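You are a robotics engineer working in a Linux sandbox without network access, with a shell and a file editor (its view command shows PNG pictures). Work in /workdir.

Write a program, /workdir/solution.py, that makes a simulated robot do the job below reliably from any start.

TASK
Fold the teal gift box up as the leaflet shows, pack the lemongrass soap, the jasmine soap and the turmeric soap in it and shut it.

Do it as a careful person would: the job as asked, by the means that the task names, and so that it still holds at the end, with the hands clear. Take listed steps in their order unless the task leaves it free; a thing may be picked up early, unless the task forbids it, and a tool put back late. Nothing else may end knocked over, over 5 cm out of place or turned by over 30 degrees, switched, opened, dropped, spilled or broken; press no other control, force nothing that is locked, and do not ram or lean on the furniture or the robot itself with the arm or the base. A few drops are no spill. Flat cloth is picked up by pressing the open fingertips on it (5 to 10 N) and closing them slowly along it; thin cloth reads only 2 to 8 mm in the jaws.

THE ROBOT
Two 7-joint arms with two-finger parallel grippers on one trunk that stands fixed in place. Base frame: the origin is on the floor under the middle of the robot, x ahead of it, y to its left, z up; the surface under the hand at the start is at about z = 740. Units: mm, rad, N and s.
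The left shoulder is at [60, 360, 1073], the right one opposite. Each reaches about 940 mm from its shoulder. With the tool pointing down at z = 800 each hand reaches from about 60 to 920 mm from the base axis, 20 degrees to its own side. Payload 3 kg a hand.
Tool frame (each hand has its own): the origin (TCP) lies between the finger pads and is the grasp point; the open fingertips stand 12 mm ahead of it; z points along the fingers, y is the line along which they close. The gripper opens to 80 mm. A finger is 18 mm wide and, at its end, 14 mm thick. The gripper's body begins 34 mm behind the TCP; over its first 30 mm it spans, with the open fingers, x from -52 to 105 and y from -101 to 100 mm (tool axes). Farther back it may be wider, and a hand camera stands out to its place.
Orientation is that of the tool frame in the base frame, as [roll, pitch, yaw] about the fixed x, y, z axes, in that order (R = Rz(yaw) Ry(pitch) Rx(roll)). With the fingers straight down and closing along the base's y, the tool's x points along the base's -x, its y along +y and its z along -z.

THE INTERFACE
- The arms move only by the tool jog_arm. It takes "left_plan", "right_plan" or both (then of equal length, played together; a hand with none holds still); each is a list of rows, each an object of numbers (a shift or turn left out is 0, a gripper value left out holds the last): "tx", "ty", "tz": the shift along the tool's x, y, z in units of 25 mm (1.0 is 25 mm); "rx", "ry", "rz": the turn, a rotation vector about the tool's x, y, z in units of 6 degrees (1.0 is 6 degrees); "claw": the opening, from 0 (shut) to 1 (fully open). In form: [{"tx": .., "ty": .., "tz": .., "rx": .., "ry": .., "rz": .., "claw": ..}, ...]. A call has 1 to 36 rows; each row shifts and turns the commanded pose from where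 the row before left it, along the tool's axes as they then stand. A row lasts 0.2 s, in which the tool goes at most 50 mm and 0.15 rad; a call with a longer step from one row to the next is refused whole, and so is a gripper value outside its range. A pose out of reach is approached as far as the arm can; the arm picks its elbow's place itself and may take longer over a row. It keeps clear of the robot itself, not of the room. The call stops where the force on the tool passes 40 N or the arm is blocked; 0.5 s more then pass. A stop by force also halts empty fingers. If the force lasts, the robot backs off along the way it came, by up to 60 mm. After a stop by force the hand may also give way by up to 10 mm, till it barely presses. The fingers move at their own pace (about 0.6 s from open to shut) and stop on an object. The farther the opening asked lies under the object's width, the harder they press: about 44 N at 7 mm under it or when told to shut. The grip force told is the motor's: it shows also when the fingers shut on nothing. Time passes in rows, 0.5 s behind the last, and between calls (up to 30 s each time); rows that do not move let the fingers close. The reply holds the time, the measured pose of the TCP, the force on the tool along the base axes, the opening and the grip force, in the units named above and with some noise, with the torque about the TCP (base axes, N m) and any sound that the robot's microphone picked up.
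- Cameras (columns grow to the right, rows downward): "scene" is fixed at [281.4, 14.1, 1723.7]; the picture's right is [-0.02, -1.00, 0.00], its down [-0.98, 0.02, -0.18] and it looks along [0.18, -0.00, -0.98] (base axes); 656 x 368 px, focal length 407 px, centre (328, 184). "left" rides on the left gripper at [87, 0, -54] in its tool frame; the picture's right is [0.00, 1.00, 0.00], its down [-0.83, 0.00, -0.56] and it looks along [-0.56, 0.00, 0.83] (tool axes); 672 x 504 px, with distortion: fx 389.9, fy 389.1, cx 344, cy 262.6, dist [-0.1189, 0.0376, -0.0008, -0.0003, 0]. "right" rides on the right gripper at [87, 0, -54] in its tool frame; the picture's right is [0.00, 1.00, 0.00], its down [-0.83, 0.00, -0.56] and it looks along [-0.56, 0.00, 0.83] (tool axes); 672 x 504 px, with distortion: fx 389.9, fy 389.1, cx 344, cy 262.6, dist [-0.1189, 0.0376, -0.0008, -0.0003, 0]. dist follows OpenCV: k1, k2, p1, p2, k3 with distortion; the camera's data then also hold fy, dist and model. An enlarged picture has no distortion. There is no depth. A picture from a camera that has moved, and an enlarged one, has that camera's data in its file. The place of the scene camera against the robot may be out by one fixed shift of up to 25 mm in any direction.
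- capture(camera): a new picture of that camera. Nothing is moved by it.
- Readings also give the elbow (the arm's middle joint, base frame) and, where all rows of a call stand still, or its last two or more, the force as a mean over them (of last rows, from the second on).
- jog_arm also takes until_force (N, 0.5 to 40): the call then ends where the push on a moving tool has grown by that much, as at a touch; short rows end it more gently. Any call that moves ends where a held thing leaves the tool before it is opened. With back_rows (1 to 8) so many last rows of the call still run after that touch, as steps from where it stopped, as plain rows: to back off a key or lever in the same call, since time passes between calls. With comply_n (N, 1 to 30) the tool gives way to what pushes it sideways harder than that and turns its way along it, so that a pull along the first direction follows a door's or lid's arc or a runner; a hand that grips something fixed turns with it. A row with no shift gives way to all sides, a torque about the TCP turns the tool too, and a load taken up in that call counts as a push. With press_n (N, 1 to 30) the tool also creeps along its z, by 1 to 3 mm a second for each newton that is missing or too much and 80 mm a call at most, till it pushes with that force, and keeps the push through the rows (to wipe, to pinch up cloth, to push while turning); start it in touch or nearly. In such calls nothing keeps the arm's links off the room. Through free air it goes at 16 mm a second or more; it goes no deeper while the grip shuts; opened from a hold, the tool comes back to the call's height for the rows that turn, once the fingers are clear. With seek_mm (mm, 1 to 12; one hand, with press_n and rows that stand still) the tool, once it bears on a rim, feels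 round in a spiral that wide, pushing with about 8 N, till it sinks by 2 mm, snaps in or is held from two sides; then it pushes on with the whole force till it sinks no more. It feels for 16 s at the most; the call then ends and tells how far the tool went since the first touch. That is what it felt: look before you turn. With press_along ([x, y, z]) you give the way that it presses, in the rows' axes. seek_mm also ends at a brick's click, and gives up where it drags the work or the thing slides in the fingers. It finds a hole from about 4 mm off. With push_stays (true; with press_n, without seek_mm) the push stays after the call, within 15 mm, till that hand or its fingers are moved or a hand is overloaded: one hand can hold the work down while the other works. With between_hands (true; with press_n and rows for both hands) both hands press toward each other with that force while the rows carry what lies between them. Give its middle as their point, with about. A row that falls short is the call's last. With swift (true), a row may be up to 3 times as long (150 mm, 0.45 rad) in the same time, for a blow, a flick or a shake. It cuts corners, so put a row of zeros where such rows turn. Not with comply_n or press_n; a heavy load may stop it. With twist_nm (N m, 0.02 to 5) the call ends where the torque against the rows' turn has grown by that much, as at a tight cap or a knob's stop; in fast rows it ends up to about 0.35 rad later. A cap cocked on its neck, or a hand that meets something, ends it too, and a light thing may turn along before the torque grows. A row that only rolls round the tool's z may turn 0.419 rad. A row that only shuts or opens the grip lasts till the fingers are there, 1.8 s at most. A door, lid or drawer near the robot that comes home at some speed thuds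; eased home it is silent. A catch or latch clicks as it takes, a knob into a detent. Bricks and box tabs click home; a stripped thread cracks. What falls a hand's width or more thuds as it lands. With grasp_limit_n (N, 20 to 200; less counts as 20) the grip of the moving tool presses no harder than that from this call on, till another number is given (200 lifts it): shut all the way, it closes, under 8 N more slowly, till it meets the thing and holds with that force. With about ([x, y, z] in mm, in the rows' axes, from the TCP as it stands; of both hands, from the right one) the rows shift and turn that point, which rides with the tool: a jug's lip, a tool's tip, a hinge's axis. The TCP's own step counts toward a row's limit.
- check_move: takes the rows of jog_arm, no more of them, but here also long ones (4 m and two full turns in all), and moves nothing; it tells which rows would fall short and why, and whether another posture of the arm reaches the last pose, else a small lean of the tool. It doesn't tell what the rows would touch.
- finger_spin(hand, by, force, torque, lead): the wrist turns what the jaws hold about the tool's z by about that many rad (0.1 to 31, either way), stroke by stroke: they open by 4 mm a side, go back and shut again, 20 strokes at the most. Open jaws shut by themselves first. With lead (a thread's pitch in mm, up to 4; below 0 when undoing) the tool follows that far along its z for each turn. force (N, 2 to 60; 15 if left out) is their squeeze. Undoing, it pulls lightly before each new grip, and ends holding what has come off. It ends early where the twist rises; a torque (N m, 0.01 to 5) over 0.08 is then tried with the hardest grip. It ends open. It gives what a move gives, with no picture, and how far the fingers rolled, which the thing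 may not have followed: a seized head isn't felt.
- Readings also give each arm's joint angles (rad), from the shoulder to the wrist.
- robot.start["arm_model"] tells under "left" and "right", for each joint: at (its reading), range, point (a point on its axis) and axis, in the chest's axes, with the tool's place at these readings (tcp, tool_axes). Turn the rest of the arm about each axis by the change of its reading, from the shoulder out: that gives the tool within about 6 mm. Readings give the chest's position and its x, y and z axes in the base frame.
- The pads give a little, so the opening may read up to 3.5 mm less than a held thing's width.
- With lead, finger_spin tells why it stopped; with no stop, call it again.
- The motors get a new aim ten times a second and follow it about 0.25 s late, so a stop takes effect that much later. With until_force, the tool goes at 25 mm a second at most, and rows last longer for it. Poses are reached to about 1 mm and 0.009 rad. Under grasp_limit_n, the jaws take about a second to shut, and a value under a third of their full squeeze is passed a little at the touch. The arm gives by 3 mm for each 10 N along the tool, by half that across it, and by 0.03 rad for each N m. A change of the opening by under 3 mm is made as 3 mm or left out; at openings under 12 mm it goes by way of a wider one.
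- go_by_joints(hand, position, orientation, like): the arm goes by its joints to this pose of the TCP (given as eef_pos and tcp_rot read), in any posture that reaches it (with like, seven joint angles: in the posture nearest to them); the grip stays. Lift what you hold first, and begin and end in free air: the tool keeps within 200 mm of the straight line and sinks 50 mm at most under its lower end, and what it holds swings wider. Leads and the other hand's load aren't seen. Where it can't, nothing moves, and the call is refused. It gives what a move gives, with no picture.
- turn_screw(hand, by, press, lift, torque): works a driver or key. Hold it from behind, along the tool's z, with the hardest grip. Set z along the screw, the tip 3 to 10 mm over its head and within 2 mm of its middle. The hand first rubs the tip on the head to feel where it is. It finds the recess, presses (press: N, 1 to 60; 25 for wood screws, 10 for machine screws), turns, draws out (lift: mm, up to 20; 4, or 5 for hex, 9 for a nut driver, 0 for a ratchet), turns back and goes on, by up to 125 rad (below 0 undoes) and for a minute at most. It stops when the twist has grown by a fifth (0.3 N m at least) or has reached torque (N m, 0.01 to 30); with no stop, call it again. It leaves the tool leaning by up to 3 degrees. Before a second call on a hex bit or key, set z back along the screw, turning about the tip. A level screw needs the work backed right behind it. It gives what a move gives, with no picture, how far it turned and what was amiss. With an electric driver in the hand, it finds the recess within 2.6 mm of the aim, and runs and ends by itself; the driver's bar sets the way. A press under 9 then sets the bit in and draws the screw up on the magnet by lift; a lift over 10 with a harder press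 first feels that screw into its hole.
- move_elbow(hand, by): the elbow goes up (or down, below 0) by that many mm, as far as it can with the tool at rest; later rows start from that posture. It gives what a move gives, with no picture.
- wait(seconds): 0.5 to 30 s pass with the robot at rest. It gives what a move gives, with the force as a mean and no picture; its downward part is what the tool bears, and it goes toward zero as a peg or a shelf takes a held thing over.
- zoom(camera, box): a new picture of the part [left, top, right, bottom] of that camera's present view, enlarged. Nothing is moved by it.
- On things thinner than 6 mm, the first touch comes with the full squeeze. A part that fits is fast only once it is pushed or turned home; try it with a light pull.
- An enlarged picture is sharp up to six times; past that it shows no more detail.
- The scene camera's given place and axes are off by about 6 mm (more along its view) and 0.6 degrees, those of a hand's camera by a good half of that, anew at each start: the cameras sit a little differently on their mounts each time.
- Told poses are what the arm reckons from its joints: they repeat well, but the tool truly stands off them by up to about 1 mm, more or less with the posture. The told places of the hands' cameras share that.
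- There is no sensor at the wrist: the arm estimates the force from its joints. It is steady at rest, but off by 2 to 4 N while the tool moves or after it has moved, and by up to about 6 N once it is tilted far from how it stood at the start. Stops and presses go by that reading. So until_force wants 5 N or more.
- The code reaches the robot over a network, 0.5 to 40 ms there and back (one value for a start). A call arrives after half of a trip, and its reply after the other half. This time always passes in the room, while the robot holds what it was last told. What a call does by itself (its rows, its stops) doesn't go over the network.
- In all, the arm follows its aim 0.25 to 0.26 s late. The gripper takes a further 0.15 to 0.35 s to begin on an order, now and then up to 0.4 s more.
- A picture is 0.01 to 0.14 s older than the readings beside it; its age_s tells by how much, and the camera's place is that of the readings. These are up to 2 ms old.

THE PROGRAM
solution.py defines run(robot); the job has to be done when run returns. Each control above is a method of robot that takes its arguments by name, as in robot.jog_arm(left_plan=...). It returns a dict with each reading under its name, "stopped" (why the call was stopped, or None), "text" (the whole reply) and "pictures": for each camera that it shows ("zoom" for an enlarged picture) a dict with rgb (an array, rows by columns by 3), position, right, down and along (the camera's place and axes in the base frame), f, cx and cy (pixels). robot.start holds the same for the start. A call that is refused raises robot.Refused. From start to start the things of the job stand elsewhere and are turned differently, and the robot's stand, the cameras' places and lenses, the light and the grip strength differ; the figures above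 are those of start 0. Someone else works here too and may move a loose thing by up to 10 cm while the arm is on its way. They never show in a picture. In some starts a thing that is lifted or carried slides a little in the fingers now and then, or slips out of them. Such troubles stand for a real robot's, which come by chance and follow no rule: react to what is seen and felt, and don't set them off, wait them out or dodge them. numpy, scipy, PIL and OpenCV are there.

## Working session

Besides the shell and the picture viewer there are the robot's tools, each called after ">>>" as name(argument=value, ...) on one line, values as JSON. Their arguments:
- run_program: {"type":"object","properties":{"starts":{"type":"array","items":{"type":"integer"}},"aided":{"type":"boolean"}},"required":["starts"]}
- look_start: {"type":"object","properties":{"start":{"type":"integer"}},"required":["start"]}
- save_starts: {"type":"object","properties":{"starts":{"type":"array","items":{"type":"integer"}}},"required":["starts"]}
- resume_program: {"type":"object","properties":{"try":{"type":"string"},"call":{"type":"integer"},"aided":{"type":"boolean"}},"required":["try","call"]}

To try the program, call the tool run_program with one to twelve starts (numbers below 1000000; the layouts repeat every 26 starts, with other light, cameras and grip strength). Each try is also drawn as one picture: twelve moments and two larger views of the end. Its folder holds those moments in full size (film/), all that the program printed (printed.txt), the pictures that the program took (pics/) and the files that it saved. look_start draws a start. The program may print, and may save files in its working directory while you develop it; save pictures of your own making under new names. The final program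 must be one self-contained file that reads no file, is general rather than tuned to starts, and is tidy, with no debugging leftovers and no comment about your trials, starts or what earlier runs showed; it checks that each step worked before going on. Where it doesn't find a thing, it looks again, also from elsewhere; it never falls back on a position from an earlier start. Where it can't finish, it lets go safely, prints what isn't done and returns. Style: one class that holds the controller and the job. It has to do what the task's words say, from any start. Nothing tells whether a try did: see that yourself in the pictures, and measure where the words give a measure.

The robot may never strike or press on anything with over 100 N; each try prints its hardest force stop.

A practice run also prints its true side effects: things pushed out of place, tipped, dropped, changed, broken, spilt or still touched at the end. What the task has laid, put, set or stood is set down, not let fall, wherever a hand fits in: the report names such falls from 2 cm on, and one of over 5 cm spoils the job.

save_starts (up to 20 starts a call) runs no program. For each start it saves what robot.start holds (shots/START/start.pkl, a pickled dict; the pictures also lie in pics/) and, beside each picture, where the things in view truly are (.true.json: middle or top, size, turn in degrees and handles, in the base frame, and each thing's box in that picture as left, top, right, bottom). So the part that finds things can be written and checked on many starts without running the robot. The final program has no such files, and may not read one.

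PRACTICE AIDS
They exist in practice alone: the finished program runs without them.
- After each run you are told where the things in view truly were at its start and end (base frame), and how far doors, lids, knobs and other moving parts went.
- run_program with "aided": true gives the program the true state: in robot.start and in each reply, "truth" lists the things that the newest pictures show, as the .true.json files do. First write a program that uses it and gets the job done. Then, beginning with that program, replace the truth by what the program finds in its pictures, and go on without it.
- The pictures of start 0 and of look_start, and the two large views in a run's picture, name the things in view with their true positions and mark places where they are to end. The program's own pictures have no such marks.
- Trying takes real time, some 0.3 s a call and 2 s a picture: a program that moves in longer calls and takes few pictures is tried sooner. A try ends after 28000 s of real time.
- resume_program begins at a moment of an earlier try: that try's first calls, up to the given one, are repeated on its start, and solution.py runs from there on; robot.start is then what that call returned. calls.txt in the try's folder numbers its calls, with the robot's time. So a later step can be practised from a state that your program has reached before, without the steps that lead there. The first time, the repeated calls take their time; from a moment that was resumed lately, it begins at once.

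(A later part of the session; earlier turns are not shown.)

```bash
cd /workdir && sed -n 1,420p src/job.py
```

```text
"""Fold the teal gift box, pack the three soaps into it and shut it.

Lengths are in mm and angles in degrees.  The box's frame has its origin under the middle
of the box's floor, u towards the lid, v to the left and z up from the table.  A hand's pose
is (x, y, z, azimuth, lean x, lean y): the middle of its fingertips, the direction in which
its camera stands out, and how far its wrist leans from the vertical.
"""
import re

import cv2
import numpy as np
from scipy.optimize import least_squares, minimize
from scipy.spatial.transform import Rotation

TABLE = 740.0
BOARD = 3.0             # thickness of the card
TIP = 12.4              # from the TCP to the fingertips
FINGER = 13.5           # thickness of a fingertip
SPRING = 3.1            # N for each mm that the arm is told to sink into something firm
SIDE = {"left": 1, "right": -1}
OTHER = {"left": "right", "right": "left"}
BASE = (0.0, 0.0, 0.0)  # the base frame as a place (x, y, yaw)
STILL = {}

# The flat blank.  Each panel has a parent and a convex outline whose first edge is its crease.
PANELS = {
    "floor": (None, [(-61.5, -96.5), (61.5, -96.5), (61.5, 96.5), (-61.5, 96.5)]),
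    "front wall": ("floor", [(-61.5, -98), (-61.5, 98), (-100.5, 98), (-100.5, -98)]),
    "wall top": ("front wall", [(-100.5, -93.5), (-100.5, 93.5), (-107.5, 93.5), (-107.5, -93.5)]),
    "inner wall": ("wall top", [(-107.5, -93.5), (-107.5, 93.5), (-144, 90.5), (-144, -90.5)]),
    "back wall": ("floor", [(61.5, -96.5), (61.5, 96.5), (100.5, 96.5), (100.5, -96.5)]),
    "lid": ("back wall", [(100.5, -92), (100.5, 92), (213.5, 92), (213.5, -92)]),
    "flap": ("lid", [(213.5, -86), (213.5, 86), (243, 75.5), (243, -75.5)]),
}
PAIRED_PANELS = {
    "{} side": ("floor", [(-58.5, 96.5), (58.5, 96.5), (58.5, 135.5), (-58.5, 135.5)]),
    "{} front ear": ("{} side", [(-58.2, 100), (-58.2, 133.5), (-87.7, 133.5), (-107.7, 124), (-107.7, 100)]),
    "{} back ear": ("{} side", [(58.2, 100), (58.2, 133.5), (85.2, 133.5), (105.2, 124), (105.2, 100)]),
    "{} wing": ("lid", [(108, 92), (208, 92), (195, 122.5), (142, 122.5), (130, 116.5), (120.5, 110),
                        (113, 103), (109, 97)]),
    "{} tab": ("inner wall", [(-144, 36), (-144, 69), (-147, 67.5), (-147, 37.5)]),
}
PANELS.update({name.format(hand): (parent.format(hand), [(u, sign * v) for u, v in outline])
               for hand, sign in SIDE.items() for name, (parent, outline) in PAIRED_PANELS.items()})
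MIDDLE = 48.0           # u of the flat blank's middle

# Kinds of pixel and their colours as (ln red/green, ln blue/green).
WOOD, TEAL, WHITE, GREEN, ORANGE, DARK, HIDDEN = range(7)
COLOURS = np.array([(0.36, -0.54), (-0.95, 0.0), (0.03, -0.07), (-0.8, -0.95), (0.62, -1.15)], np.float32)
BOX_WORTH = np.float32([-1, 1, -0.5, 0, 0, 0, 0])  # how far each kind speaks for the box being there

# Each soap's colour and the v of its place in the box, in the order of packing.
SOAPS = {"lemongrass": (GREEN, 0.0), "jasmine": (WHITE, 54.0), "turmeric": (ORANGE, -54.0)}
SOAP_U = 3.0
SOAP_LENGTH, SOAP_WIDTH, SOAP_HEIGHT, SOAP_BAND = 68.0, 44.0, 24.0, 26.0
# The ways to grip a soap, the best first: the span between the fingers and how far they open for it.
END_GRIPS = [(SOAP_LENGTH, 80), (SOAP_LENGTH, 75)]
ALL_GRIPS = [(SOAP_WIDTH, 80), (SOAP_LENGTH, 80), (SOAP_WIDTH, 56)]

# Card springs back, so a crease is bent beyond its angle.  For each kind of panel: the angle
# that it should keep, how much less will do, and how far it is bent at first and at most.
CREASES = {"side": (86, 5, 159, 168), "ear": (86, 14, 146, 148), "wing": (95, 7, 165, 174),
           "flap": (54, 12, 112, 140), "wall": (47, 12, 92, 92)}
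KEPT = 0.66             # the share of any further bending that a crease keeps

# The shapes in which the front wall and the lid come to rest, from flat to finished.
FRONT = ("front wall", "wall top", "inner wall")
FRONT_STATES = [dict(zip(FRONT, (wall, *curl))) for wall in (0, 4, 8, 12, 17, 24, 32, 40, 50)
                for curl in ((0, 0), (7, 0), (14, 3), (22, 6), (22, 20), (38, 10), (52, 8), (55, 28), (55, 45), (55, 62))]
FRONT_STATES.append(dict(zip(FRONT, (90, 87, 92))))
LID_STATES = [{"back wall": wall, "lid": lid, "flap": 88 if lid > 85 else 54}
              for wall in (40, 48, 56, 88) for lid in range(0, 97, 8)]

# The hand's fingers, body and camera as blocks: from and to along its azimuth, half width across, height over the fingertips.
HAND = np.array([(-9, 9, FINGER, 0), (-19, 19, 101, 46), (-53, 107, 17, 55)])


def ray(angle):
    """The unit vector in a plane at this angle."""
    return np.array([np.cos(np.radians(angle)), np.sin(np.radians(angle))])


def wrap(angle, period=360):
    return (angle + period / 2) % period - period / 2


def turned(vector):
    """The rotation matrix of a rotation vector in degrees."""
    return Rotation.from_rotvec(np.radians(vector)).as_matrix()


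def unit(vectors):
    return vectors / np.linalg.norm(vectors, axis=-1, keepdims=True)


def placed(place, points):
    """Points (u, v) of the frame at place (x, y, yaw), in the base frame."""
    return np.asarray(points, float) @ turned((0, 0, place[2]))[:2, :2].T + place[:2]


def within(place, points):
    """Points (x, y) of the base frame, in the frame at place."""
    return (np.asarray(points, float) - place[:2]) @ turned((0, 0, place[2]))[:2, :2]


def attitude(pose):
    """The tool's axes at a pose."""
    return turned((-pose[5], pose[4], 0)) @ turned((0, 0, pose[3])) @ np.diag([1.0, -1.0, -1.0])


def on_lid(wall, lid, along, out=BOARD / 2):
    """The (u, z) of a point on the lid's outside, at these angles of the back wall and the lid."""
    return (61.5, BOARD / 2) + 39 * ray(wall) + along * ray(wall + lid) + out * ray(wall + lid - 90)


class GiftBoxJob:
    def __init__(self, robot):
        self.robot = robot
        self.troubles = (RuntimeError, robot.Refused)
        self.reading = robot.start
        self.arm_model = robot.start["arm_model"]
        self.split = np.zeros(2)                              # how far each arm truly stands off the mean of both
        self.aim = {hand: self.pose(hand) for hand in SIDE}
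        self.mount = {hand: np.zeros(6) for hand in SIDE}     # each hand camera's shift and turn
        self.calibrated = False
        self.front_edge = None                                # x of the table's near edge
        self.far_edge = None                                  # (y, x) along the far end of the free table
        self.nearest = 0                                      # the least x at which the box can be worked on
        self.place = np.zeros(3)                              # the box's (x, y, yaw)
        self.angle = dict.fromkeys(PANELS, 0.0)
        self.creased = []                                     # the panels whose angles are followed
        self.bend = {kind: crease[2] for kind, crease in CREASES.items()}
        self.preload = {**dict.fromkeys(PANELS, 2.5), "flap": 4.5}    # how far a finger is driven against a panel's edge
        self.clicks = 0
        self.soaps = {}                                       # each soap's (x, y, yaw)
        self.on_edge = {}                                     # whether it stands on its long edge
        self.packed = []
        self.load = None                                      # the hand that holds a soap, and where it took it
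        self.build_model()

    # ------------------------------------------------------------------ moving

    def pose(self, hand):
        """The hand's measured pose."""
        axes = Rotation.from_euler("xyz", self.reading[hand + "_tcp_rot"]).as_matrix()
        tip = np.array(self.reading[hand + "_eef_pos"]) + TIP * axes[:, 2] + (*(SIDE[hand] * self.split), -TABLE)
        tilt = np.degrees(np.arccos(np.clip(-axes[2, 2], -1, 1)))
        lean = -tilt * axes[:2, 2] / max(np.hypot(*axes[:2, 2]), 1e-9)
        across = turned((lean[1], -lean[0], 0)) @ axes[:, 0]
        middle = 135 * SIDE[hand]
        return np.array([*tip, middle + wrap(np.degrees(np.arctan2(across[1], across[0])) - middle), *lean])

    def to(self, u, v, z, azimuth, lean=(0, 0), pace=35, claw=None, frame=None):
        """A step to a pose in the box's frame or in another, at so many mm a row."""
        frame = self.place if frame is None else frame
        pose = np.array([*placed(frame, (u, v)), z, azimuth + frame[2], *placed((0, 0, frame[2]), lean)])
        return {"pose": pose, "pace": pace, "claw": claw}

    @staticmethod
    def shifted(step, by, **changes):
        """The step, shifted along the base's axes."""
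        return {**step, "pose": step["pose"] + np.r_[by, 0, 0, 0], **changes}

    def spread(self, hand, steps):
        """Steps as one pose and opening for each row."""
        rows, last = [], self.aim[hand]
        for step in steps:
            pose = step.get("pose", last)
            change = pose - last
            turn = abs(change[3]) + np.hypot(*change[4:])
            count = int(np.ceil(max(1, np.linalg.norm(change[:3]) / step.get("pace", 35), turn / 8) - 1e-6))
            rows += [{"pose": last + change * (i + 1) / count, "claw": step.get("claw")} for i in range(count)]
            last = pose
        return rows

    def plan(self, hand, rows):
        """Rows of poses as jog_arm takes them; the hand's aim follows."""
        plan = []
        for row in rows:
            before, after = attitude(self.aim[hand]), attitude(row["pose"])
            shift = row["pose"][:3] - self.aim[hand][:3] - TIP * (after[:, 2] - before[:, 2])
            turn = np.degrees(Rotation.from_matrix(before.T @ after).as_rotvec())
            values = zip(("tx", "ty", "tz", "rx", "ry", "rz"), [*(before.T @ shift / 25), *(turn / 6)])
            plan.append({key: float(value) for key, value in values if abs(value) > 1e-7})
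            if row["claw"] is not None:
                plan[-1]["claw"] = row["claw"] / 80
            self.aim[hand] = row["pose"]
        return plan

    def move(self, steps, may_stop=False, **options):
        """Play the steps of one hand or of both together.

        A stop is an error unless may_stop is set; then its reason is returned.
        """
        while any(steps.values()):
            rows = {hand: self.spread(hand, path) for hand, path in steps.items()}
            count = min(36, max(map(len, rows.values())))
            plans = {hand + "_plan": (self.plan(hand, path[:count]) + [{}] * count)[:count]
                     for hand, path in rows.items()}
            self.reading = self.robot.jog_arm(**plans, **options)
            self.clicks += "".join(re.findall(r"heard:.*", self.reading["text"])).count("click")
            stop = self.reading["stopped"] or ("out of reach" in self.reading["text"] and "a pose is out of reach")
            if stop:
                self.aim.update({hand: self.pose(hand) for hand in rows})
                if may_stop:
                    return stop
                if "held thing" not in stop:
                    raise RuntimeError(stop)
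                count = int(re.search(r"row (\d+)", stop).group(1)) - 1
            steps = {hand: path[count:] for hand, path in rows.items()}
        return None

    def go(self, hand, *steps, **options):
        return self.move({hand: steps}, **options)

    def pause(self, seconds):
        self.reading = self.robot.wait(seconds=seconds)

    def ascent(self, hand, height, pace=25):
        """Steps that take the hand straight up, gently at first."""
        here = {"pose": self.aim[hand]}
        climb = height - here["pose"][2]
        return [self.shifted(here, (0, 0, min(climb, 12)), pace=4), self.shifted(here, (0, 0, climb), pace=pace)] * int(climb > 1)

    def rise(self, hand, height, pace=25):
        self.go(hand, *self.ascent(hand, height, pace))

    def approach(self, hand, step, height=110):
        """Bring the hand over a step's pose at a safe height, then down to it."""
        climb = max(height - step["pose"][2], 0)
        self.go(hand, *self.ascent(hand, step["pose"][2] + climb), self.shifted(step, (0, 0, climb), pace=35))
        if np.linalg.norm((self.aim[hand] - self.pose(hand))[:3]) > 3:
            self.pause(0.5)
            self.aim[hand] = self.pose(hand)
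        if climb:
            self.go(hand, self.shifted(step, (0, 0, min(climb, 40)), pace=25), {**step, "pace": 10})

    def land(self, hand, step, force):
        """Set the fingertips slowly on a surface, which they touch at the step's pose, and press."""
        for _ in range(3):
            path = [self.shifted(step, (0, 0, z), pace=pace)
                    for z, pace in ((7, 10), (3, 2), (-1.2, 0.6), (-max(force / SPRING, 1.2), 1.5))]
            stop = self.go(hand, *path, STILL, STILL, may_stop=True)
            if self.pose(hand)[2] > step["pose"][2] + 8:
                break
            if not stop:
                return self.pose(hand)[2]
        raise RuntimeError(f"the {hand} hand finds no footing")

    def arm_shape(self, hand, joints):
        """The TCP, the tool's axes and the elbow's outward swing at these joint angles."""
        model = self.arm_model[hand]
        axes, origin, points = np.eye(3), np.array(self.reading["chest position"], float), []
        for point, axis, at, joint in zip(np.array(model["point"]), np.array(model["axis"]), model["at"], joints):
            points.append(axes @ point + origin)
            turn = turned(unit(axis) * np.degrees(joint - at))
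            origin, axes = origin + axes @ (point - turn @ point), axes @ turn
        reach, elbow = unit(points[4] - points[0]), points[3] - points[0]
        up = unit((0, 0, 1) - reach * reach[2])
        swing = np.degrees(np.arctan2(SIDE[hand] * elbow @ np.cross(up, reach), elbow @ up))
        return axes @ model["tcp"] + origin, axes @ np.array(model["tool_axes"]).T, swing

    def set_elbow(self, hand, y=None):
        """Turn the elbow out for work here and at y near the middle, to keep the forearms apart; else up, clear of the walls."""
        joints = self.reading[hand + "_joint angles"]
        swing = 0 if y is None else np.interp(max(SIDE[hand] * y, SIDE[hand] * self.aim[hand][1]), (140, 300), (46, 0))
        if swing - 15 < self.arm_shape(hand, joints)[2] < max(swing + 5, 18):
            return
        self.rise(hand, 270, 35)    # the hand dips and sways on the way
        axes = attitude(self.aim[hand])
        tcp = self.aim[hand][:3] - (*(SIDE[hand] * self.split), -TABLE) - TIP * axes[:, 2]

        def miss(trial):
            position, tool, now = self.arm_shape(hand, trial)
            return np.r_[position - tcp, 200 * Rotation.from_matrix(tool @ axes.T).as_rotvec(), 0.3 * (now - swing)]

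        low, high = np.array(self.arm_model[hand]["range"]).T + [[0.1], [-0.1]]
        seed = np.r_[np.array([-0.4, 0.9, 1.0, 0, -1.3, 0]) * swing / 50 + (0, 0, 0, 2.3, 0, 0.8), joints[6]]
        like = least_squares(miss, np.clip(seed, low + 0.01, high - 0.01), bounds=(low, high)).x
        try:
            self.reading = self.robot.go_by_joints(hand=hand, position=tcp.tolist(), like=like.tolist(),
                                                   orientation=Rotation.from_matrix(axes).as_euler("xyz").tolist())
        except self.robot.Refused:
            return
        if self.reading["stopped"]:
            self.aim[hand] = self.pose(hand)
            raise RuntimeError(self.reading["stopped"])

    def stand_by(self):
        """Take both hands to where they wait, high beside the box, with their cameras on it."""
        for hand in sorted(SIDE, key=lambda hand: -self.aim[hand][2]):
            step = self.to(30, SIDE[hand] * 125, 180, SIDE[hand] * 90, claw=80, frame=(*self.place[:2], 0))
            self.approach(hand, step)
            self.set_elbow(hand, step["pose"][1])
            if self.aim[hand][2] > 181:
                self.go(hand, step)

    def stand_back(self, x, ys):
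        """Take the hands high up to these ys, where their cameras overlook the table."""
        self.move({hand: self.ascent(hand, 270, 35) for hand in ys})
        for hand in ys:
            self.set_elbow(hand)
        self.move({hand: [self.to(x, y, 400, SIDE[hand] * 90, (0, -SIDE[hand] * 15), claw=80, frame=BASE)]
                   for hand, y in ys.items()})

    def let_go(self):
        """Put back a soap that is still held, open the fingers and lift both hands clear."""
        for hand in SIDE:
            self.aim[hand] = self.pose(hand)
        if self.load and self.holds(self.load[0]):
            hand, origin = self.load
            self.rise(hand, 61)
            self.go(hand, self.shifted(origin, (0, 0, 61 - origin["pose"][2]), pace=20), may_stop=True)
            self.lower(hand, origin)
        self.load = None
        for hand in sorted(SIDE, key=lambda hand: -self.aim[hand][2]):
            for _ in range(3):
                here, width = {"pose": self.aim[hand]}, self.reading[hand + "_grip_width"]
                steps = [self.shifted(here, (0, 0, z), pace=pace, claw=min(80, width + more))
                         for z, pace, more in ((0, 4, 8), (8, 4, 16), (18, 4, 36), (max(20, 180 - here["pose"][2]), 10, 80))]
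                stop = self.go(hand, *steps, may_stop=True)
                if not stop:
                    break
                if "reach" in stop:     # too near the robot's own body
                    x, y, z, azimuth = self.aim[hand][:4]
                    self.go(hand, self.to(x + 40, y, z + 15, azimuth, pace=10, frame=BASE), may_stop=True)

    # ------------------------------------------------------------------ pictures

    def look(self, hand):
        """A picture from a hand's camera, with the kind of each pixel and its amount of teal."""
        view = dict(self.robot.capture(camera=hand)["pictures"][hand], hand=hand)
        self.sort_pixels(view, self.pose(hand), self.reading[hand + "_grip_width"])
        return view

    def sort_pixels(self, view, pose, opening):
        image = cv2.GaussianBlur(view["rgb"].astype(np.float32), (0, 0), 0.8)
        colour = np.log((image[..., ::2] + 3) / (image[..., 1:2] + 3))
        kind = ((colour[..., None, :] - COLOURS) ** 2).sum(-1).argmin(-1).astype(np.uint8)
        # The lamp's gloss pales a colour but leaves the differences of its parts.
        light = image.sum(-1)
        red, green, blue = np.moveaxis(image, -1, 0)
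        warmth, redness = (np.percentile(np.r_[(red - other)[kind == WOOD], 60], 90) for other in (blue, green))
        kind[(kind == WHITE) & (red - blue > 0.47 * warmth)] = WOOD
        kind[(kind == WHITE) & (np.minimum(green - red, green - blue) > 0.17 * warmth)] = GREEN
        kind[(kind == WHITE) & (blue - red > 0.3 * warmth)] = TEAL
        kind[(kind == WOOD) & (red - green > 1.25 * redness)] = ORANGE
        kind[(kind == ORANGE) & (red - green < 0.65 * redness)] = DARK
        kind[(light < 45) | ((kind == WHITE) & (light < 0.75 * np.median(light)))] = DARK
        for sign in SIDE.values():
            corners = np.array([(x, sign * (opening / 2 + y), z) for x in (-9.5, 9.5)
                                for y, z in ((-1, 0), (14, 0), (-1, -20), (27, -28), (6, -48), (29, -48))])
            hull = cv2.convexHull(self.project(view, pose[:3] + corners @ attitude(pose).T).astype(np.int32))
            cv2.fillConvexPoly(kind, hull, HIDDEN)
        view.update(kind=kind, teal=image @ np.float32([-0.72, 0.5, 0.5]))

    def camera(self, view):
        """The camera's place over the table and its axes, corrected for how it sits on the hand."""
        hand, axes = view["hand"], np.column_stack([view["right"], view["down"], view["along"]])
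        eye = view["position"] + axes @ self.mount[hand][:3] + (*(SIDE[hand] * self.split), -TABLE)
        return eye, axes @ turned(self.mount[hand][3:])

    def project(self, view, points):
        """The pixels at which points (x, y, z over the table) appear."""
        eye, axes = self.camera(view)
        seen = (points - eye) @ axes
        x, y = np.clip(np.moveaxis(seen[..., :2] / np.maximum(seen[..., 2:], 1), -1, 0), -3, 3)
        k1, k2, p1, p2, k3 = view.get("dist", (0,) * 5)
        r2 = x * x + y * y
        bulge = 1 + r2 * (k1 + r2 * (k2 + r2 * k3))
        x, y = x * bulge + 2 * p1 * x * y + p2 * (r2 + 2 * x * x), y * bulge + 2 * p2 * x * y + p1 * (r2 + 2 * y * y)
        pixels = np.stack([view["f"] * x + view["cx"], view.get("fy", view["f"]) * y + view["cy"]], -1)
        return (pixels - 0.5).astype(np.float32)

    def kinds_at(self, view, points):
        return cv2.remap(view["kind"], self.project(view, points), None, cv2.INTER_NEAREST, borderValue=HIDDEN)

    def chart(self, views, height):
        """The kinds of pixel on a level plane, each from the nearest view that shows it, and the plane's grid."""
        grid = np.stack(np.meshgrid(np.arange(120, 1040, 4.0), np.arange(-620, 621, 4.0), height, indexing="ij"), -1)[:, :, 0]
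        kinds = np.array([self.kinds_at(view, grid) for view in views])
        away = np.array([np.linalg.norm(grid - self.camera(view)[0], axis=-1) for view in views])
        return np.take_along_axis(kinds, (away + 1e4 * (kinds == HIDDEN)).argmin(0)[None], 0)[0], grid

    def overlap(self, views, worths, shapes):
        """The worth of all pixels that some convex shapes cover, and their number."""
        total = area = 0.0
        for view, worth in zip(views, worths):
            canvas = np.zeros(worth.shape, np.uint8)
            for corners in shapes:
                hull = cv2.convexHull(np.round(16 * self.project(view, corners)).astype(np.int32))
                cv2.fillConvexPoly(canvas, hull, 1, shift=4)
            covered = cv2.countNonZero(canvas)
            total += cv2.mean(worth, canvas)[0] * covered
            area += covered
        return total, area

    def match(self, views, worth, shapes_at, seeds, stride):
        """The place near one of the seeds at which a shape's outline best covers its colours; their mean and total worth."""
        worths = [cv2.GaussianBlur(np.float32(worth)[view["kind"]], (0, 0), 1.5) for view in views]

        def cost(place):
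            return -self.overlap(views, worths, shapes_at(place))[0]

        fits = [minimize(cost, seed, method="Nelder-Mead", options={
            "initial_simplex": seed + np.vstack([np.zeros(3), stride * np.eye(3)]), "xatol": 0.3, "fatol": 20})
            for seed in sorted(np.array(seeds, float), key=cost)[:4]]
        best = min(fits, key=lambda fit: fit.fun).x
        total, area = self.overlap(views, worths, shapes_at(best))
        return np.array([*best[:2], wrap(best[2])]), total / max(area, 1), total

    # ------------------------------------------------------------------ the box's model

    def build_model(self):
        """Each panel's crease, corners and faces, and points along all edges."""
        self.hinge, self.corners, self.faces = {}, {}, {}
        owners, points, tangents, inwards = [], [], [], []
        for index, (name, (_, outline)) in enumerate(PANELS.items()):
            flat = np.array([(u, v, 0.0) for u, v in outline])
            spans = np.roll(flat, -1, 0) - flat
```

```bash
cd /workdir && sed -n 420,880p src/job.py
```

```text
            spans = np.roll(flat, -1, 0) - flat
            normals = unit(np.cross(spans, (0, 0, 1)))
            normals *= np.sign(normals[0] @ (flat[0] - flat.mean(0)))
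            creases = [np.array(other[:2]) for key, (parent, other) in PANELS.items() if name in (key, parent)]
            folded = [any(np.abs((ends - start[:2]) @ normal[:2]).max() < 0.6
                          and np.linalg.norm(ends[1] - ends[0]) > 0.6 * np.linalg.norm(span) for ends in creases)
                      for start, span, normal in zip(flat, spans, normals)]
            self.hinge[name] = flat[0] + (0, 0, BOARD / 2), np.cross((0, 0, 1), normals[0])
            self.corners[name] = np.vstack([flat, flat + (0, 0, BOARD)])
            self.faces[name] = (np.vstack([normals, (0, 0, -1), (0, 0, 1)]),
                                np.r_[(normals * flat).sum(1), 0, BOARD], np.r_[folded, True, True])
            for start, span, normal in zip(flat, spans, normals):
                count = max(1, int(np.linalg.norm(span) / 5))
                for share in (np.arange(count) + 0.5) / count:
                    for z in (0, BOARD):
                        owners.append(index)
                        points.append(start + share * span + (0, 0, z))
                        tangents.append(unit(span))
                        inwards.append(-normal)
        self.edge_points = tuple(map(np.array, (owners, points, tangents, inwards)))

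    def panel_poses(self, place, angle):
        """The axes and origin of each panel, as two arrays."""
        poses = {None: (turned((0, 0, place[2])), np.array([*place[:2], 0]))}
        for name, (parent, _) in PANELS.items():
            (axes, origin), (point, axis) = poses[parent], self.hinge[name]
            turn = turned(axis * angle[name])
            poses[name] = axes @ turn, origin + axes @ (point - turn @ point)
        return tuple(np.array([poses[name][part] for name in PANELS]) for part in (0, 1))

    def box_shapes(self, place, angle=None):
        return [corners @ axes.T + origin
                for corners, axes, origin in zip(self.corners.values(), *self.panel_poses(place, angle or self.angle))]

    def cast(self, poses, eye, targets):
        """For rays from the eye to targets: how much of the way they meet the box, and whether it is teal there."""
        nearest, teal = np.full(len(targets), np.inf), np.zeros(len(targets), bool)
        for (normals, levels, printed), axes, origin in zip(self.faces.values(), *poses):
            slope = (targets - eye) @ axes @ normals.T + 1e-9
            way = (levels - normals @ ((eye - origin) @ axes)) / slope
            entries = np.where(slope < 0, way, 0)
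            entry = entries.max(1)
            hit = entry < np.minimum(np.where(slope > 0, way, np.inf).min(1), nearest)
            nearest[hit], teal[hit] = entry[hit], printed[entries.argmax(1)[hit]]
        return nearest, teal

    def find_edges(self, view, angle, reach, only="floor"):
        """Where the picture shows the edges at which the model's teal ends.

        Gives the edge points that should be in view, how far off each was found (in mm or, from afar, in pixels;
        nan if not within reach), the plane through the camera in which it lies, and whether it runs along u.
        """
        poses = self.panel_poses(self.place, angle)
        owners, points, tangents, inwards = self.edge_points
        family = [only]
        for name, (parent, _) in PANELS.items():
            family += [name] * (parent in family)
        chosen = np.flatnonzero(np.isin(list(PANELS), family)[owners])
        points, tangents, inwards = (np.einsum("nij,nj->ni", poses[0][owners[chosen]], vectors[chosen])
                                     for vectors in (points, tangents, inwards))
        points += poses[1][owners[chosen]]
        eye, axes = self.camera(view)
        depth = np.linalg.norm(points - eye, axis=1)
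        pixel = depth / view["f"]
        out = unit(np.cross(points - eye, tangents))
        out *= np.where((out * inwards).sum(1) > 0, -1, 1)[:, None]
        keep = self.kinds_at(view, (points - 2.5 * pixel[:, None] * out)[None])[0] != HIDDEN
        for offset in (-1, 1, -2.5, 2.5):
            way, teal = self.cast(poses, eye, (points + offset * pixel[:, None] * out)[keep])
            keep[keep] = ~teal if offset > 0 else teal & (np.abs(way - 1) * depth[keep] < 8)
        if not keep.any():
            return chosen[keep], np.zeros(0), np.zeros((0, 3)), np.zeros(0, bool)
        chosen, points, tangents, out, pixel = (part[keep] for part in (chosen, points, tangents, out, pixel))

        offsets = np.maximum(reach, 3 * pixel)[:, None] * np.linspace(-1, 1, 61)

        def across(pixels):
            return points[:, None] + (offsets + pixels * pixel[:, None])[..., None] * out[:, None]

        inner, before, after, outer = (cv2.remap(view["teal"], self.project(view, across(pixels)), None, cv2.INTER_LINEAR)
                                       for pixels in (-2, -0.7, 0.7, 2))
        inside, outside = self.kinds_at(view, across(-2)), self.kinds_at(view, across(2))
        fall = before - after
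        peak = (fall >= np.roll(fall, 1, 1)) & (fall > np.roll(fall, -1, 1))
        peak &= (inside == TEAL) & (outside != HIDDEN) & (outer < 0.55 * inner) & (fall > 0.25 * (inner - outer))
        peak[:, [0, -1]] = False
        best = np.where(peak, np.abs(offsets), np.inf).argmin(1)
        miss = np.where(peak.any(1), offsets[np.arange(len(best)), best], np.nan)
        planes = unit(np.cross(points + np.nan_to_num(miss)[:, None] * out - eye, tangents)) @ axes
        telling = peak.any(1) | (np.isin(inside[:, 30], (TEAL, WOOD)) & np.isin(outside[:, 30], (TEAL, WOOD)))
        lengthwise = np.abs(tangents[:, :2] @ ray(self.place[2])) > 0.7
        return tuple(part[telling] for part in (chosen, miss / np.maximum(pixel, 1), planes, lengthwise))

    def fit_box(self, views, reaches=(7, 4, 2.5)):
        """Fit the box's place and creases to pictures, at first the cameras' mounts too; tells whether they agree."""
        free = list(self.creased)
        before = np.r_[self.place, self.split, [self.angle[name] for name in free]]
        likely, slack, share = before, [30] * 3 + [0.5] * 2 + [3] * len(free), 0.55
        if not self.calibrated:
            before, likely = np.r_[before, self.mount["left"], self.mount["right"]], np.r_[before, np.zeros(12)]
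            slack, share, reaches = slack + ([3.5] * 3 + [0.35] * 3) * 2, 0.82, (14, 9, *reaches)

        def adopt(values):
            self.place, self.split = np.array([*values[:2], wrap(values[2])]), values[3:5]
            self.angle = {**self.angle, **dict(zip(free, values[5:]))}
            if not self.calibrated:
                self.mount = dict(zip(SIDE, values[-12:].reshape(2, 6)))

        def errors(values, edges, scale):
            adopt(values)
            axes, origins = self.panel_poses(self.place, self.angle)
            parts = [(values - likely) / slack]
            for view, (chosen, found, planes, _) in zip(views, edges):
                owners = self.edge_points[0][chosen]
                points = np.einsum("nij,nj->ni", axes[owners], self.edge_points[1][chosen]) + origins[owners]
                eye, camera = self.camera(view)
                miss = (((points - eye) @ camera) * planes).sum(1)[np.isfinite(found)]
                parts.append(scale * np.sign(miss) * np.sqrt(np.log1p((miss / scale) ** 2)))
            return np.concatenate(parts)

        values = before
        for reach in reaches:
            edges = [self.find_edges(view, self.angle, reach) for view in views]
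            values = least_squares(errors, values, args=(edges, reach / 3), max_nfev=15).x
            adopt(values)
        edges = [self.find_edges(view, self.angle, 3) for view in views]
        miss, lengthwise = (np.concatenate([edge[part] for edge in edges]) for part in (1, 3))
        close = np.abs(np.nan_to_num(miss, nan=9)) < 2
        self.agreement = [(close[group].sum(), group.sum()) for group in (lengthwise, ~lengthwise)]  # dev
        if close.sum() < 40 or any(group.sum() > 30 and close[group].mean() < share for group in (lengthwise, ~lengthwise)):
            adopt(before)
            return False
        for hand, sign in SIDE.items():
            self.aim[hand] = self.aim[hand] + np.r_[sign * (self.split - before[3:5]), 0, 0, 0, 0]
        return True

    def read_creases(self, views, states):
        """Adopt that one of several states, each some panels' angles, which best agrees with the pictures."""
        worths = [BOX_WORTH[view["kind"]] for view in views]

        def agreement(state):
            angle = {**self.angle, **state}
            misses = np.concatenate([self.find_edges(view, angle, 4, next(iter(state)))[1] for view in views])
            covered = self.overlap(views, worths, self.box_shapes(self.place, angle))[0]
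            return (np.exp(-(np.nan_to_num(misses, nan=9) / 2) ** 2) - 0.35).sum() + covered / 200

        self.angle.update(max(states, key=agreement))
        self.creased += [name for name in states[0] if name not in self.creased]

    # ------------------------------------------------------------------ finding things

    def overview(self, x=550, outs=(380, 200)):
        views = []
        for out in outs:
            self.stand_back(x, {hand: sign * out for hand, sign in SIDE.items()})
            views += [self.look(hand) for hand in SIDE]
        return views

    def find_table(self, views):
        """The table's near edge, and how far it is free before the leaflet or the wall."""
        kinds, grid = self.chart(views, 0)
        xs, ys = grid[:, 0, 0], grid[0, :, 1]
        middle = kinds[:, np.abs(ys) < 400]
        rows = np.isin(middle, (WOOD, TEAL)).sum(1) > 0.6 * np.maximum((middle != HIDDEN).sum(1), 20)
        self.front_edge = xs[np.convolve(rows, np.ones(10), "valid").argmax()]
        wood = cv2.morphologyEx(np.uint8(kinds == WOOD), cv2.MORPH_OPEN, np.ones((2, 2)))
        wood_beyond = cv2.dilate(wood, np.ones((30, 1)), anchor=(0, 0))
        white = cv2.morphologyEx(np.uint8(kinds == WHITE), cv2.MORPH_OPEN, np.ones((3, 3)))
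        blocked = (white > wood_beyond) & (xs > self.front_edge + 400)[:, None]
        blocked[-1] = True
        self.far_edge = ys, cv2.medianBlur(np.float32(xs[blocked.argmax(0)])[None], 5)[0]

    def room(self, y, spread):
        """The x up to which the table is free between y - spread and y + spread."""
        ys, xs = self.far_edge
        return xs[np.abs(ys - np.clip(y, ys[0], ys[-1])) <= spread].min()

    def find_box(self, views):
        """Look for the box anywhere on the table."""
        kinds, grid = self.chart(views, BOARD)
        teal = np.uint8((kinds == TEAL) & (grid[..., 0] < self.far_edge[1]))
        count, labels, stats, _ = cv2.connectedComponentsWithStats(cv2.morphologyEx(teal, cv2.MORPH_CLOSE, np.ones((3, 3))))
        if count < 2:
            return False
        middle = grid[labels == 1 + stats[1:, cv2.CC_STAT_AREA].argmax()].mean(0)[:2]
        corners = np.vstack(self.box_shapes(BASE))[:, :2]
        offset = (corners.min(0) + corners.max(0)) / 2
        seeds = [(*(middle - placed((0, 0, yaw), offset)), yaw) for yaw in range(0, 360, 15)]
        place, share, _ = self.match(views, BOX_WORTH, self.box_shapes, seeds, 12)
        if share < 0.4:
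            return False
        self.place = place
        return self.fit_box(views, reaches=(12, 7, 4))

    def measure(self, views, states=()):
        """Find the box where it was or else anywhere, in one of these states; tells whether it was found."""
        place, angle = self.place, dict(self.angle)
        guesses = [{}, *states[::len(states) // 4 + 1]]
        for find, guess in [(self.fit_box, {})] + [(self.find_box, guess) for guess in guesses]:
            self.angle.update(guess)
            found = find(views)
            if states:
                self.read_creases(views, states)
                found = self.fit_box(views)
            if found:
                return True
            self.place, self.angle = place, dict(angle)
        return False

    def confirm(self):
        """Make sure, just before touching it, that the box is still where it was; a held soap blocks its hand's view."""
        views = [self.look(hand) for hand in ([OTHER[self.load[0]]] if self.load else SIDE)]
        if not self.fit_box(views):
            place, share, _ = self.match(views, BOX_WORTH, self.box_shapes, [self.place], 8)
            if share < 0.25 or (np.abs(place - self.place) > (5, 5, 3)).any():
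                raise RuntimeError("the box has moved")

    def survey(self, states=()):
        """Find the box and the loose soaps from high up, and from other places if one does not show."""
        for x in (550, 430, 660):
            views = self.overview(x)
            if not self.creased:
                self.find_table(views)
            if not self.measure(views, states):
                missing = "the box"
                continue
            missing = " and ".join(f"the {name} soap" for name in self.loose() if not self.find_soap(views, name))
            if not missing:
                return
        raise RuntimeError(f"{missing} cannot be found")

    def calibrate(self):
        """Learn how the cameras sit on the hands from several views of the flat blank."""
        for x in (550, 430, 660):
            views = self.overview(x)
            self.find_table(views)
            if not self.find_box(views):
                continue
            frame = (*placed(self.place, (MIDDLE, 0)), 0)
            for hand, sign in SIDE.items():
                self.stand_back(500, {OTHER[hand]: -sign * max(380, 330 - sign * frame[1])})
                for azimuth, lean, distance in ((90, -20, 330), (10, -12, 280), (90, 5, 230), (170, 0, 280)):
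                    step = self.to(0, 0, 0, sign * azimuth, lean * ray(sign * azimuth), claw=80, frame=frame)
                    eye = np.array([87, 0, -54 - TIP]) + distance * np.array([-0.56, 0, 0.83])
                    self.go(hand, self.shifted(step, -attitude(step["pose"]) @ eye))
                    views.append(self.look(hand))
            if self.fit_box(views):
                self.calibrated = True
                return
        raise RuntimeError("the flat box cannot be found")

    def find_soap(self, views, name, near=None):
        """Look for a soap, anywhere or near a point; tells whether it was found."""
        colour = SOAPS[name][0]
        kinds, grid = self.chart(views, 18)
        own = np.float32(kinds == colour)
        score = cv2.GaussianBlur(own * (grid[..., 0] > self.front_edge), (0, 0), 5, borderType=cv2.BORDER_CONSTANT)
        if colour == WHITE:     # neither the band of another soap nor the leaflet or a wall
            score -= cv2.GaussianBlur(np.float32(np.isin(kinds, (GREEN, ORANGE))), (0, 0), 5)
            score -= 1.5 * cv2.blur(own, (37, 37), borderType=cv2.BORDER_REPLICATE)
        score[grid[..., 0] > np.minimum(self.far_edge[1] - 15, self.room(0, 110) + 30)] = 0
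        if near is not None:
            score[np.linalg.norm(grid[..., :2] - near, axis=-1) > 130] = 0
        for _ in range(3):
            if score.max() < 0.15:
                break
            middle = grid.reshape(-1, 3)[score.argmax(), :2]
            if self.fit_soap(views, name, middle):
                return True
            score[np.linalg.norm(grid[..., :2] - middle, axis=-1) < 70] = 0
        return False

    def fit_soap(self, views, name, middle):
        """Fit a soap near a point, lying flat or else standing on its edge; tells whether it fits."""
        poses, top = self.panel_poses(self.place, self.angle), np.array([(*middle, SOAP_HEIGHT)])
        clear = [view for view in views if self.cast(poses, self.camera(view)[0], top)[0][0] > 1] or views
        worth = np.array([-1, -1, 0, -1, -1, -0.2, 0])
        worth[SOAPS[name][0]] = 1
        floor, low = (BOARD, 18) if self.in_tray(middle) else (0, 0)    # the walls hide its sides
        seeds = [(*placed((*middle, yaw), (u, v)), yaw)
                 for yaw in range(0, 180, 15) for u in range(-24, 25, 12) for v in (-9, 0, 9)]

        def fit(on_edge):
            """Match the two ends that the soap's paper band leaves bare."""
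            width, height = (SOAP_HEIGHT, SOAP_WIDTH) if on_edge else (SOAP_WIDTH, SOAP_HEIGHT)
            end = np.array([(u, v) for u in (SOAP_BAND, SOAP_LENGTH - 1) for v in (1 - width, width - 1)] * 2) / 2
            heights = floor + np.repeat((low, height), 4)
            return self.match(clear, worth, lambda place: [np.c_[placed(place, way * end), heights] for way in (1, -1)], seeds, 6)

        on_edge = len(views) == 1 and self.on_edge[name]    # one picture cannot tell
        place, share, total = fit(on_edge)
        if len(views) > 1 and share < 0.72:
            upright = fit(True)
            if upright[1] > max(share + 0.08, 0.42) and upright[2] > 1.08 * total:
                (place, share, _), on_edge = upright, True
        self.share = share  # dev
        if share < 0.35:
            return False
        self.soaps[name], self.on_edge[name] = place, on_edge
        return True

    def in_tray(self, point):
        return self.locked() and bool((np.abs(within(self.place, point)) < (58, 95)).all())

    def loose(self):
        return [name for name in SOAPS if name not in self.packed]

    def cluttered(self, views):
        """Whether a soap lies where the hands work."""
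        kinds, grid = self.chart(views, 18)
        soap = cv2.blur(np.float32(np.isin(kinds, (WHITE, GREEN, ORANGE))), (9, 9)) > 0.75
        u, v = np.abs(within(self.place, grid[soap, :2])).T
        x = grid[soap, 0]
        return bool(((v < 170) & ((u > 70) | (v > 105)) & (x > self.front_edge + 30) & (x < self.room(0, 200) - 20)).any())

    # ------------------------------------------------------------------ moving soaps

    def holds(self, hand):
        return self.reading[hand + "_grip_width"] > 15 and self.reading[hand + "_grasp_force"] > 5

    def from_shoulder(self, point):
        """The way to a point on the table from the shoulder on its side."""
        model = self.arm_model["left" if point[1] > 0 else "right"]
        return point[:2] - np.add(self.reading["chest position"], model["point"][0])[:2]

    def cramped(self, point, margin=0):
        """Whether a point is too near a shoulder for an upright hand."""
        return np.linalg.norm(self.from_shoulder(point)) < 315 + margin

    def obstacles(self, name):
        """Points on the box's raised edges and round the tops of the soaps other than this one."""
        owners, points = self.edge_points[:2]
        axes, origins = self.panel_poses(self.place, self.angle)
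        points = np.einsum("nij,nj->ni", axes[owners], points) + origins[owners]
        rim = np.array([ray(angle) / np.abs(ray(angle)).max() for angle in range(0, 360, 9)]) * (SOAP_LENGTH, SOAP_WIDTH) / 2
        tops = [np.insert(placed(place, rim), 2, SOAP_HEIGHT, 1) for other, place in self.soaps.items() if other != name]
        return np.vstack([points[points[:, 2] > 2 * BOARD], *tops])

    def choose_grip(self, hand, name, grips):
        """The azimuth and lean at which to take a soap, and which of the grips, each a span and an opening, has room."""
        place, obstacles = self.soaps[name], self.obstacles(name)
        way, lean = unit(self.from_shoulder(place)), 25 * self.cramped(place)
        heading = np.degrees(np.arctan2(way[1], way[0]))

        def merit(choice):
            azimuth, grip = choice
            frame, blocks = (*place[:2], azimuth), HAND + np.outer((1, 0, 0), (0, 0, grip[1] / 2, 0))
            along, across = within(frame, obstacles[:, :2]).T
            gap = min(np.max([start - along, along - end, np.abs(across) - half, z - obstacles[:, 2]], 0).min(initial=6)
                      for start, end, half, z in blocks)
            leaflet = min(self.room(y, 12) + 0.4 * z - x for *ends, half, z in blocks
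                          for x, y in placed(frame, [(end, sign * half) for end in ends for sign in SIDE.values()]))
            return (6 * gap + min(leaflet, 25) - 5 * grips.index(grip) - 0.02 * abs(azimuth - SIDE[hand] * 90)
                    - 5 * lean * ray(azimuth) @ way)

        choices = [(place[2] + turn, grip) for grip in grips for turn in range(90 * (grip[0] == SOAP_LENGTH) - 540, 541, 180)]
        azimuth, grip = max((choice for choice in choices if 0 < SIDE[hand] * (choice[0] - heading) < 230), key=merit)
        return azimuth, -lean * ray(azimuth), *grip

    def grasp(self, name, grips, height):
        """Take a soap with one of these grips, with the fingertips so high over its base; gives the hand."""
        on_edge = self.on_edge[name]
        for _ in range(4):
            before = self.soaps[name]
            hand = "left" if before[1] > 0 else "right"
            azimuth, lean, span, opening = self.choose_grip(hand, name, END_GRIPS if on_edge else grips)
            self.stand_back(self.station() + 130, {OTHER[hand]: -SIDE[hand] * 260})
            self.rise(hand, 150)
            self.set_elbow(hand)
            self.go(hand, self.to(*self.aim[hand][:3], azimuth, lean, frame=BASE))
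            self.approach(hand, self.to(*before[:2], 100, azimuth, lean, claw=80, frame=BASE), height=130)
            if not self.find_soap([self.look(hand)], name, before[:2]):
                self.go(hand, self.to(*before[:2], 170, azimuth, lean, frame=BASE))
                if not self.find_soap([self.look(hand)], name, before[:2]):
                    raise RuntimeError(f"the {name} soap is gone")
            place = self.soaps[name]
            turn = wrap(place[2] - before[2], 180)
            if np.linalg.norm((place - before)[:2]) < 12 and abs(turn) < 12:
                break
        else:
            raise RuntimeError(f"the {name} soap does not lie still")
        height = BOARD * self.in_tray(place[:2]) + (20 if on_edge else height)
        step = self.to(*place[:2], height, azimuth + turn, placed((0, 0, turn), lean), pace=3, claw=opening, frame=BASE)
        self.go(hand, self.shifted(step, (0, 0, 45 + 12 * on_edge - height), pace=15), STILL)
        self.go(hand, step, until_force=10)
        self.go(hand, {"claw": 0}, STILL, STILL, grasp_limit_n=30)
        if abs(self.reading[hand + "_grip_width"] - span) > 6:
            raise RuntimeError(f"the {name} soap is not in the fingers")
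        self.load = hand, {**step, "claw": None}
        return hand

    def carry(self, hand, *steps):
        if self.go(hand, *steps, may_stop=True) or not self.holds(hand):
            raise RuntimeError("a soap has slipped or met something")

    def lower(self, hand, step):
        """Lower a soap to a step's pose, or till it bears on something; gives the height that is left."""
        self.go(hand, self.shifted(step, (0, 0, 5), pace=5), self.shifted(step, (0, 0, -0.7), pace=1), STILL,
                until_force=10, may_stop=True)
        return self.pose(hand)[2] - step["pose"][2]

    def put(self, hand, step, opening):
        """Set the soap that the hand holds down at a step's pose."""
        if self.lower(hand, step) > 8:
            raise RuntimeError("a soap does not go down to its place")
        self.go(hand, {"claw": opening}, STILL, grasp_limit_n=200)
        self.load = None
        self.rise(hand, 50, pace=6)
        self.rise(hand, 130)

    def put_aside(self, hand, name):
        """Lay the soap that the hand has taken flat on the nearest spot where it is in nobody's way."""
        (x, y, z, azimuth, *lean), sign, on_edge = self.aim[hand], SIDE[hand], self.on_edge[name]
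        others = [self.soaps[other][:2] for other in self.loose() if other != name]
        spots = [(u, sign * v) for u in np.arange(self.room(0, 500) - 165, max(self.front_edge + 70, 290), -20)
                 for v in range(340 if on_edge else 280, 501, 20)]
        spots.sort(key=lambda spot: np.hypot(spot[0] - x, spot[1] - y))
        spot = next((spot for spot in spots if all(np.linalg.norm(other - spot) > 120 for other in others)
                     and not self.in_the_way(spot, margin=20)), None)
        if spot is None:
            raise RuntimeError(f"there is no room for the {name} soap")

        def at(x, y, z, pace=25):
            return self.to(x, y, z, azimuth, lean, pace=pace, frame=BASE)

        floor = BOARD * self.in_tray((x, y))
        high = z - floor + (46 if self.creased else 32)
        self.carry(hand, at(x, y, high, 10), at(min(x, spot[0]), y, high), at(*spot, high))
        step = at(*spot, z - floor)
        if on_edge:     # tilted past its balance, it lies down
            step = self.to(*spot, 23, sign * 90, (0, -sign * 42), frame=BASE)
            self.carry(hand, self.shifted(step, (0, 0, 25)))
        self.put(hand, step, 80)
        self.soaps[name], self.on_edge[name] = np.array([*spot, 0 if on_edge else self.soaps[name][2]]), False

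    # ------------------------------------------------------------------ moving the box

    def station(self):
        """The x at which the box is worked on: all on the table, with room for the hands before the leaflet."""
        if not self.locked():
            return min(self.room(0, 110) - 275, max(480, self.front_edge + 182))
        return max(self.nearest, min(self.room(0, 110) - 353, max(480, self.front_edge + 80)))

    def next_place(self, place, stride, swing):
        """Where to slide the box next on its way to the station, or None if it is there.

        A box that is far off is first drawn back from the leaflet, then centred, then turned.
        """
        if self.is_shut() or (np.abs(place - (self.station(), 0, 0)) < (9, 20, 4)).all():
            return None
        here = np.array([*placed(place, (MIDDLE, 0)), place[2]])
        goal = np.array([self.station() + MIDDLE, 0, 0])
        if abs(here[1]) > 60 or abs(here[2]) > 10:
            goal[0] = min(goal[0], self.room(0, 240) - 240)
            if here[0] > goal[0] + 20:
                goal[1:] = here[1:]
            elif abs(here[1]) > 40:
                goal[2] = here[2]
        way = goal - here
        goal = here + way / max(1, np.hypot(*way[:2]) / stride, abs(way[2]) / swing)
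        return np.array([*placed(goal, (-MIDDLE, 0)), goal[2]])
```

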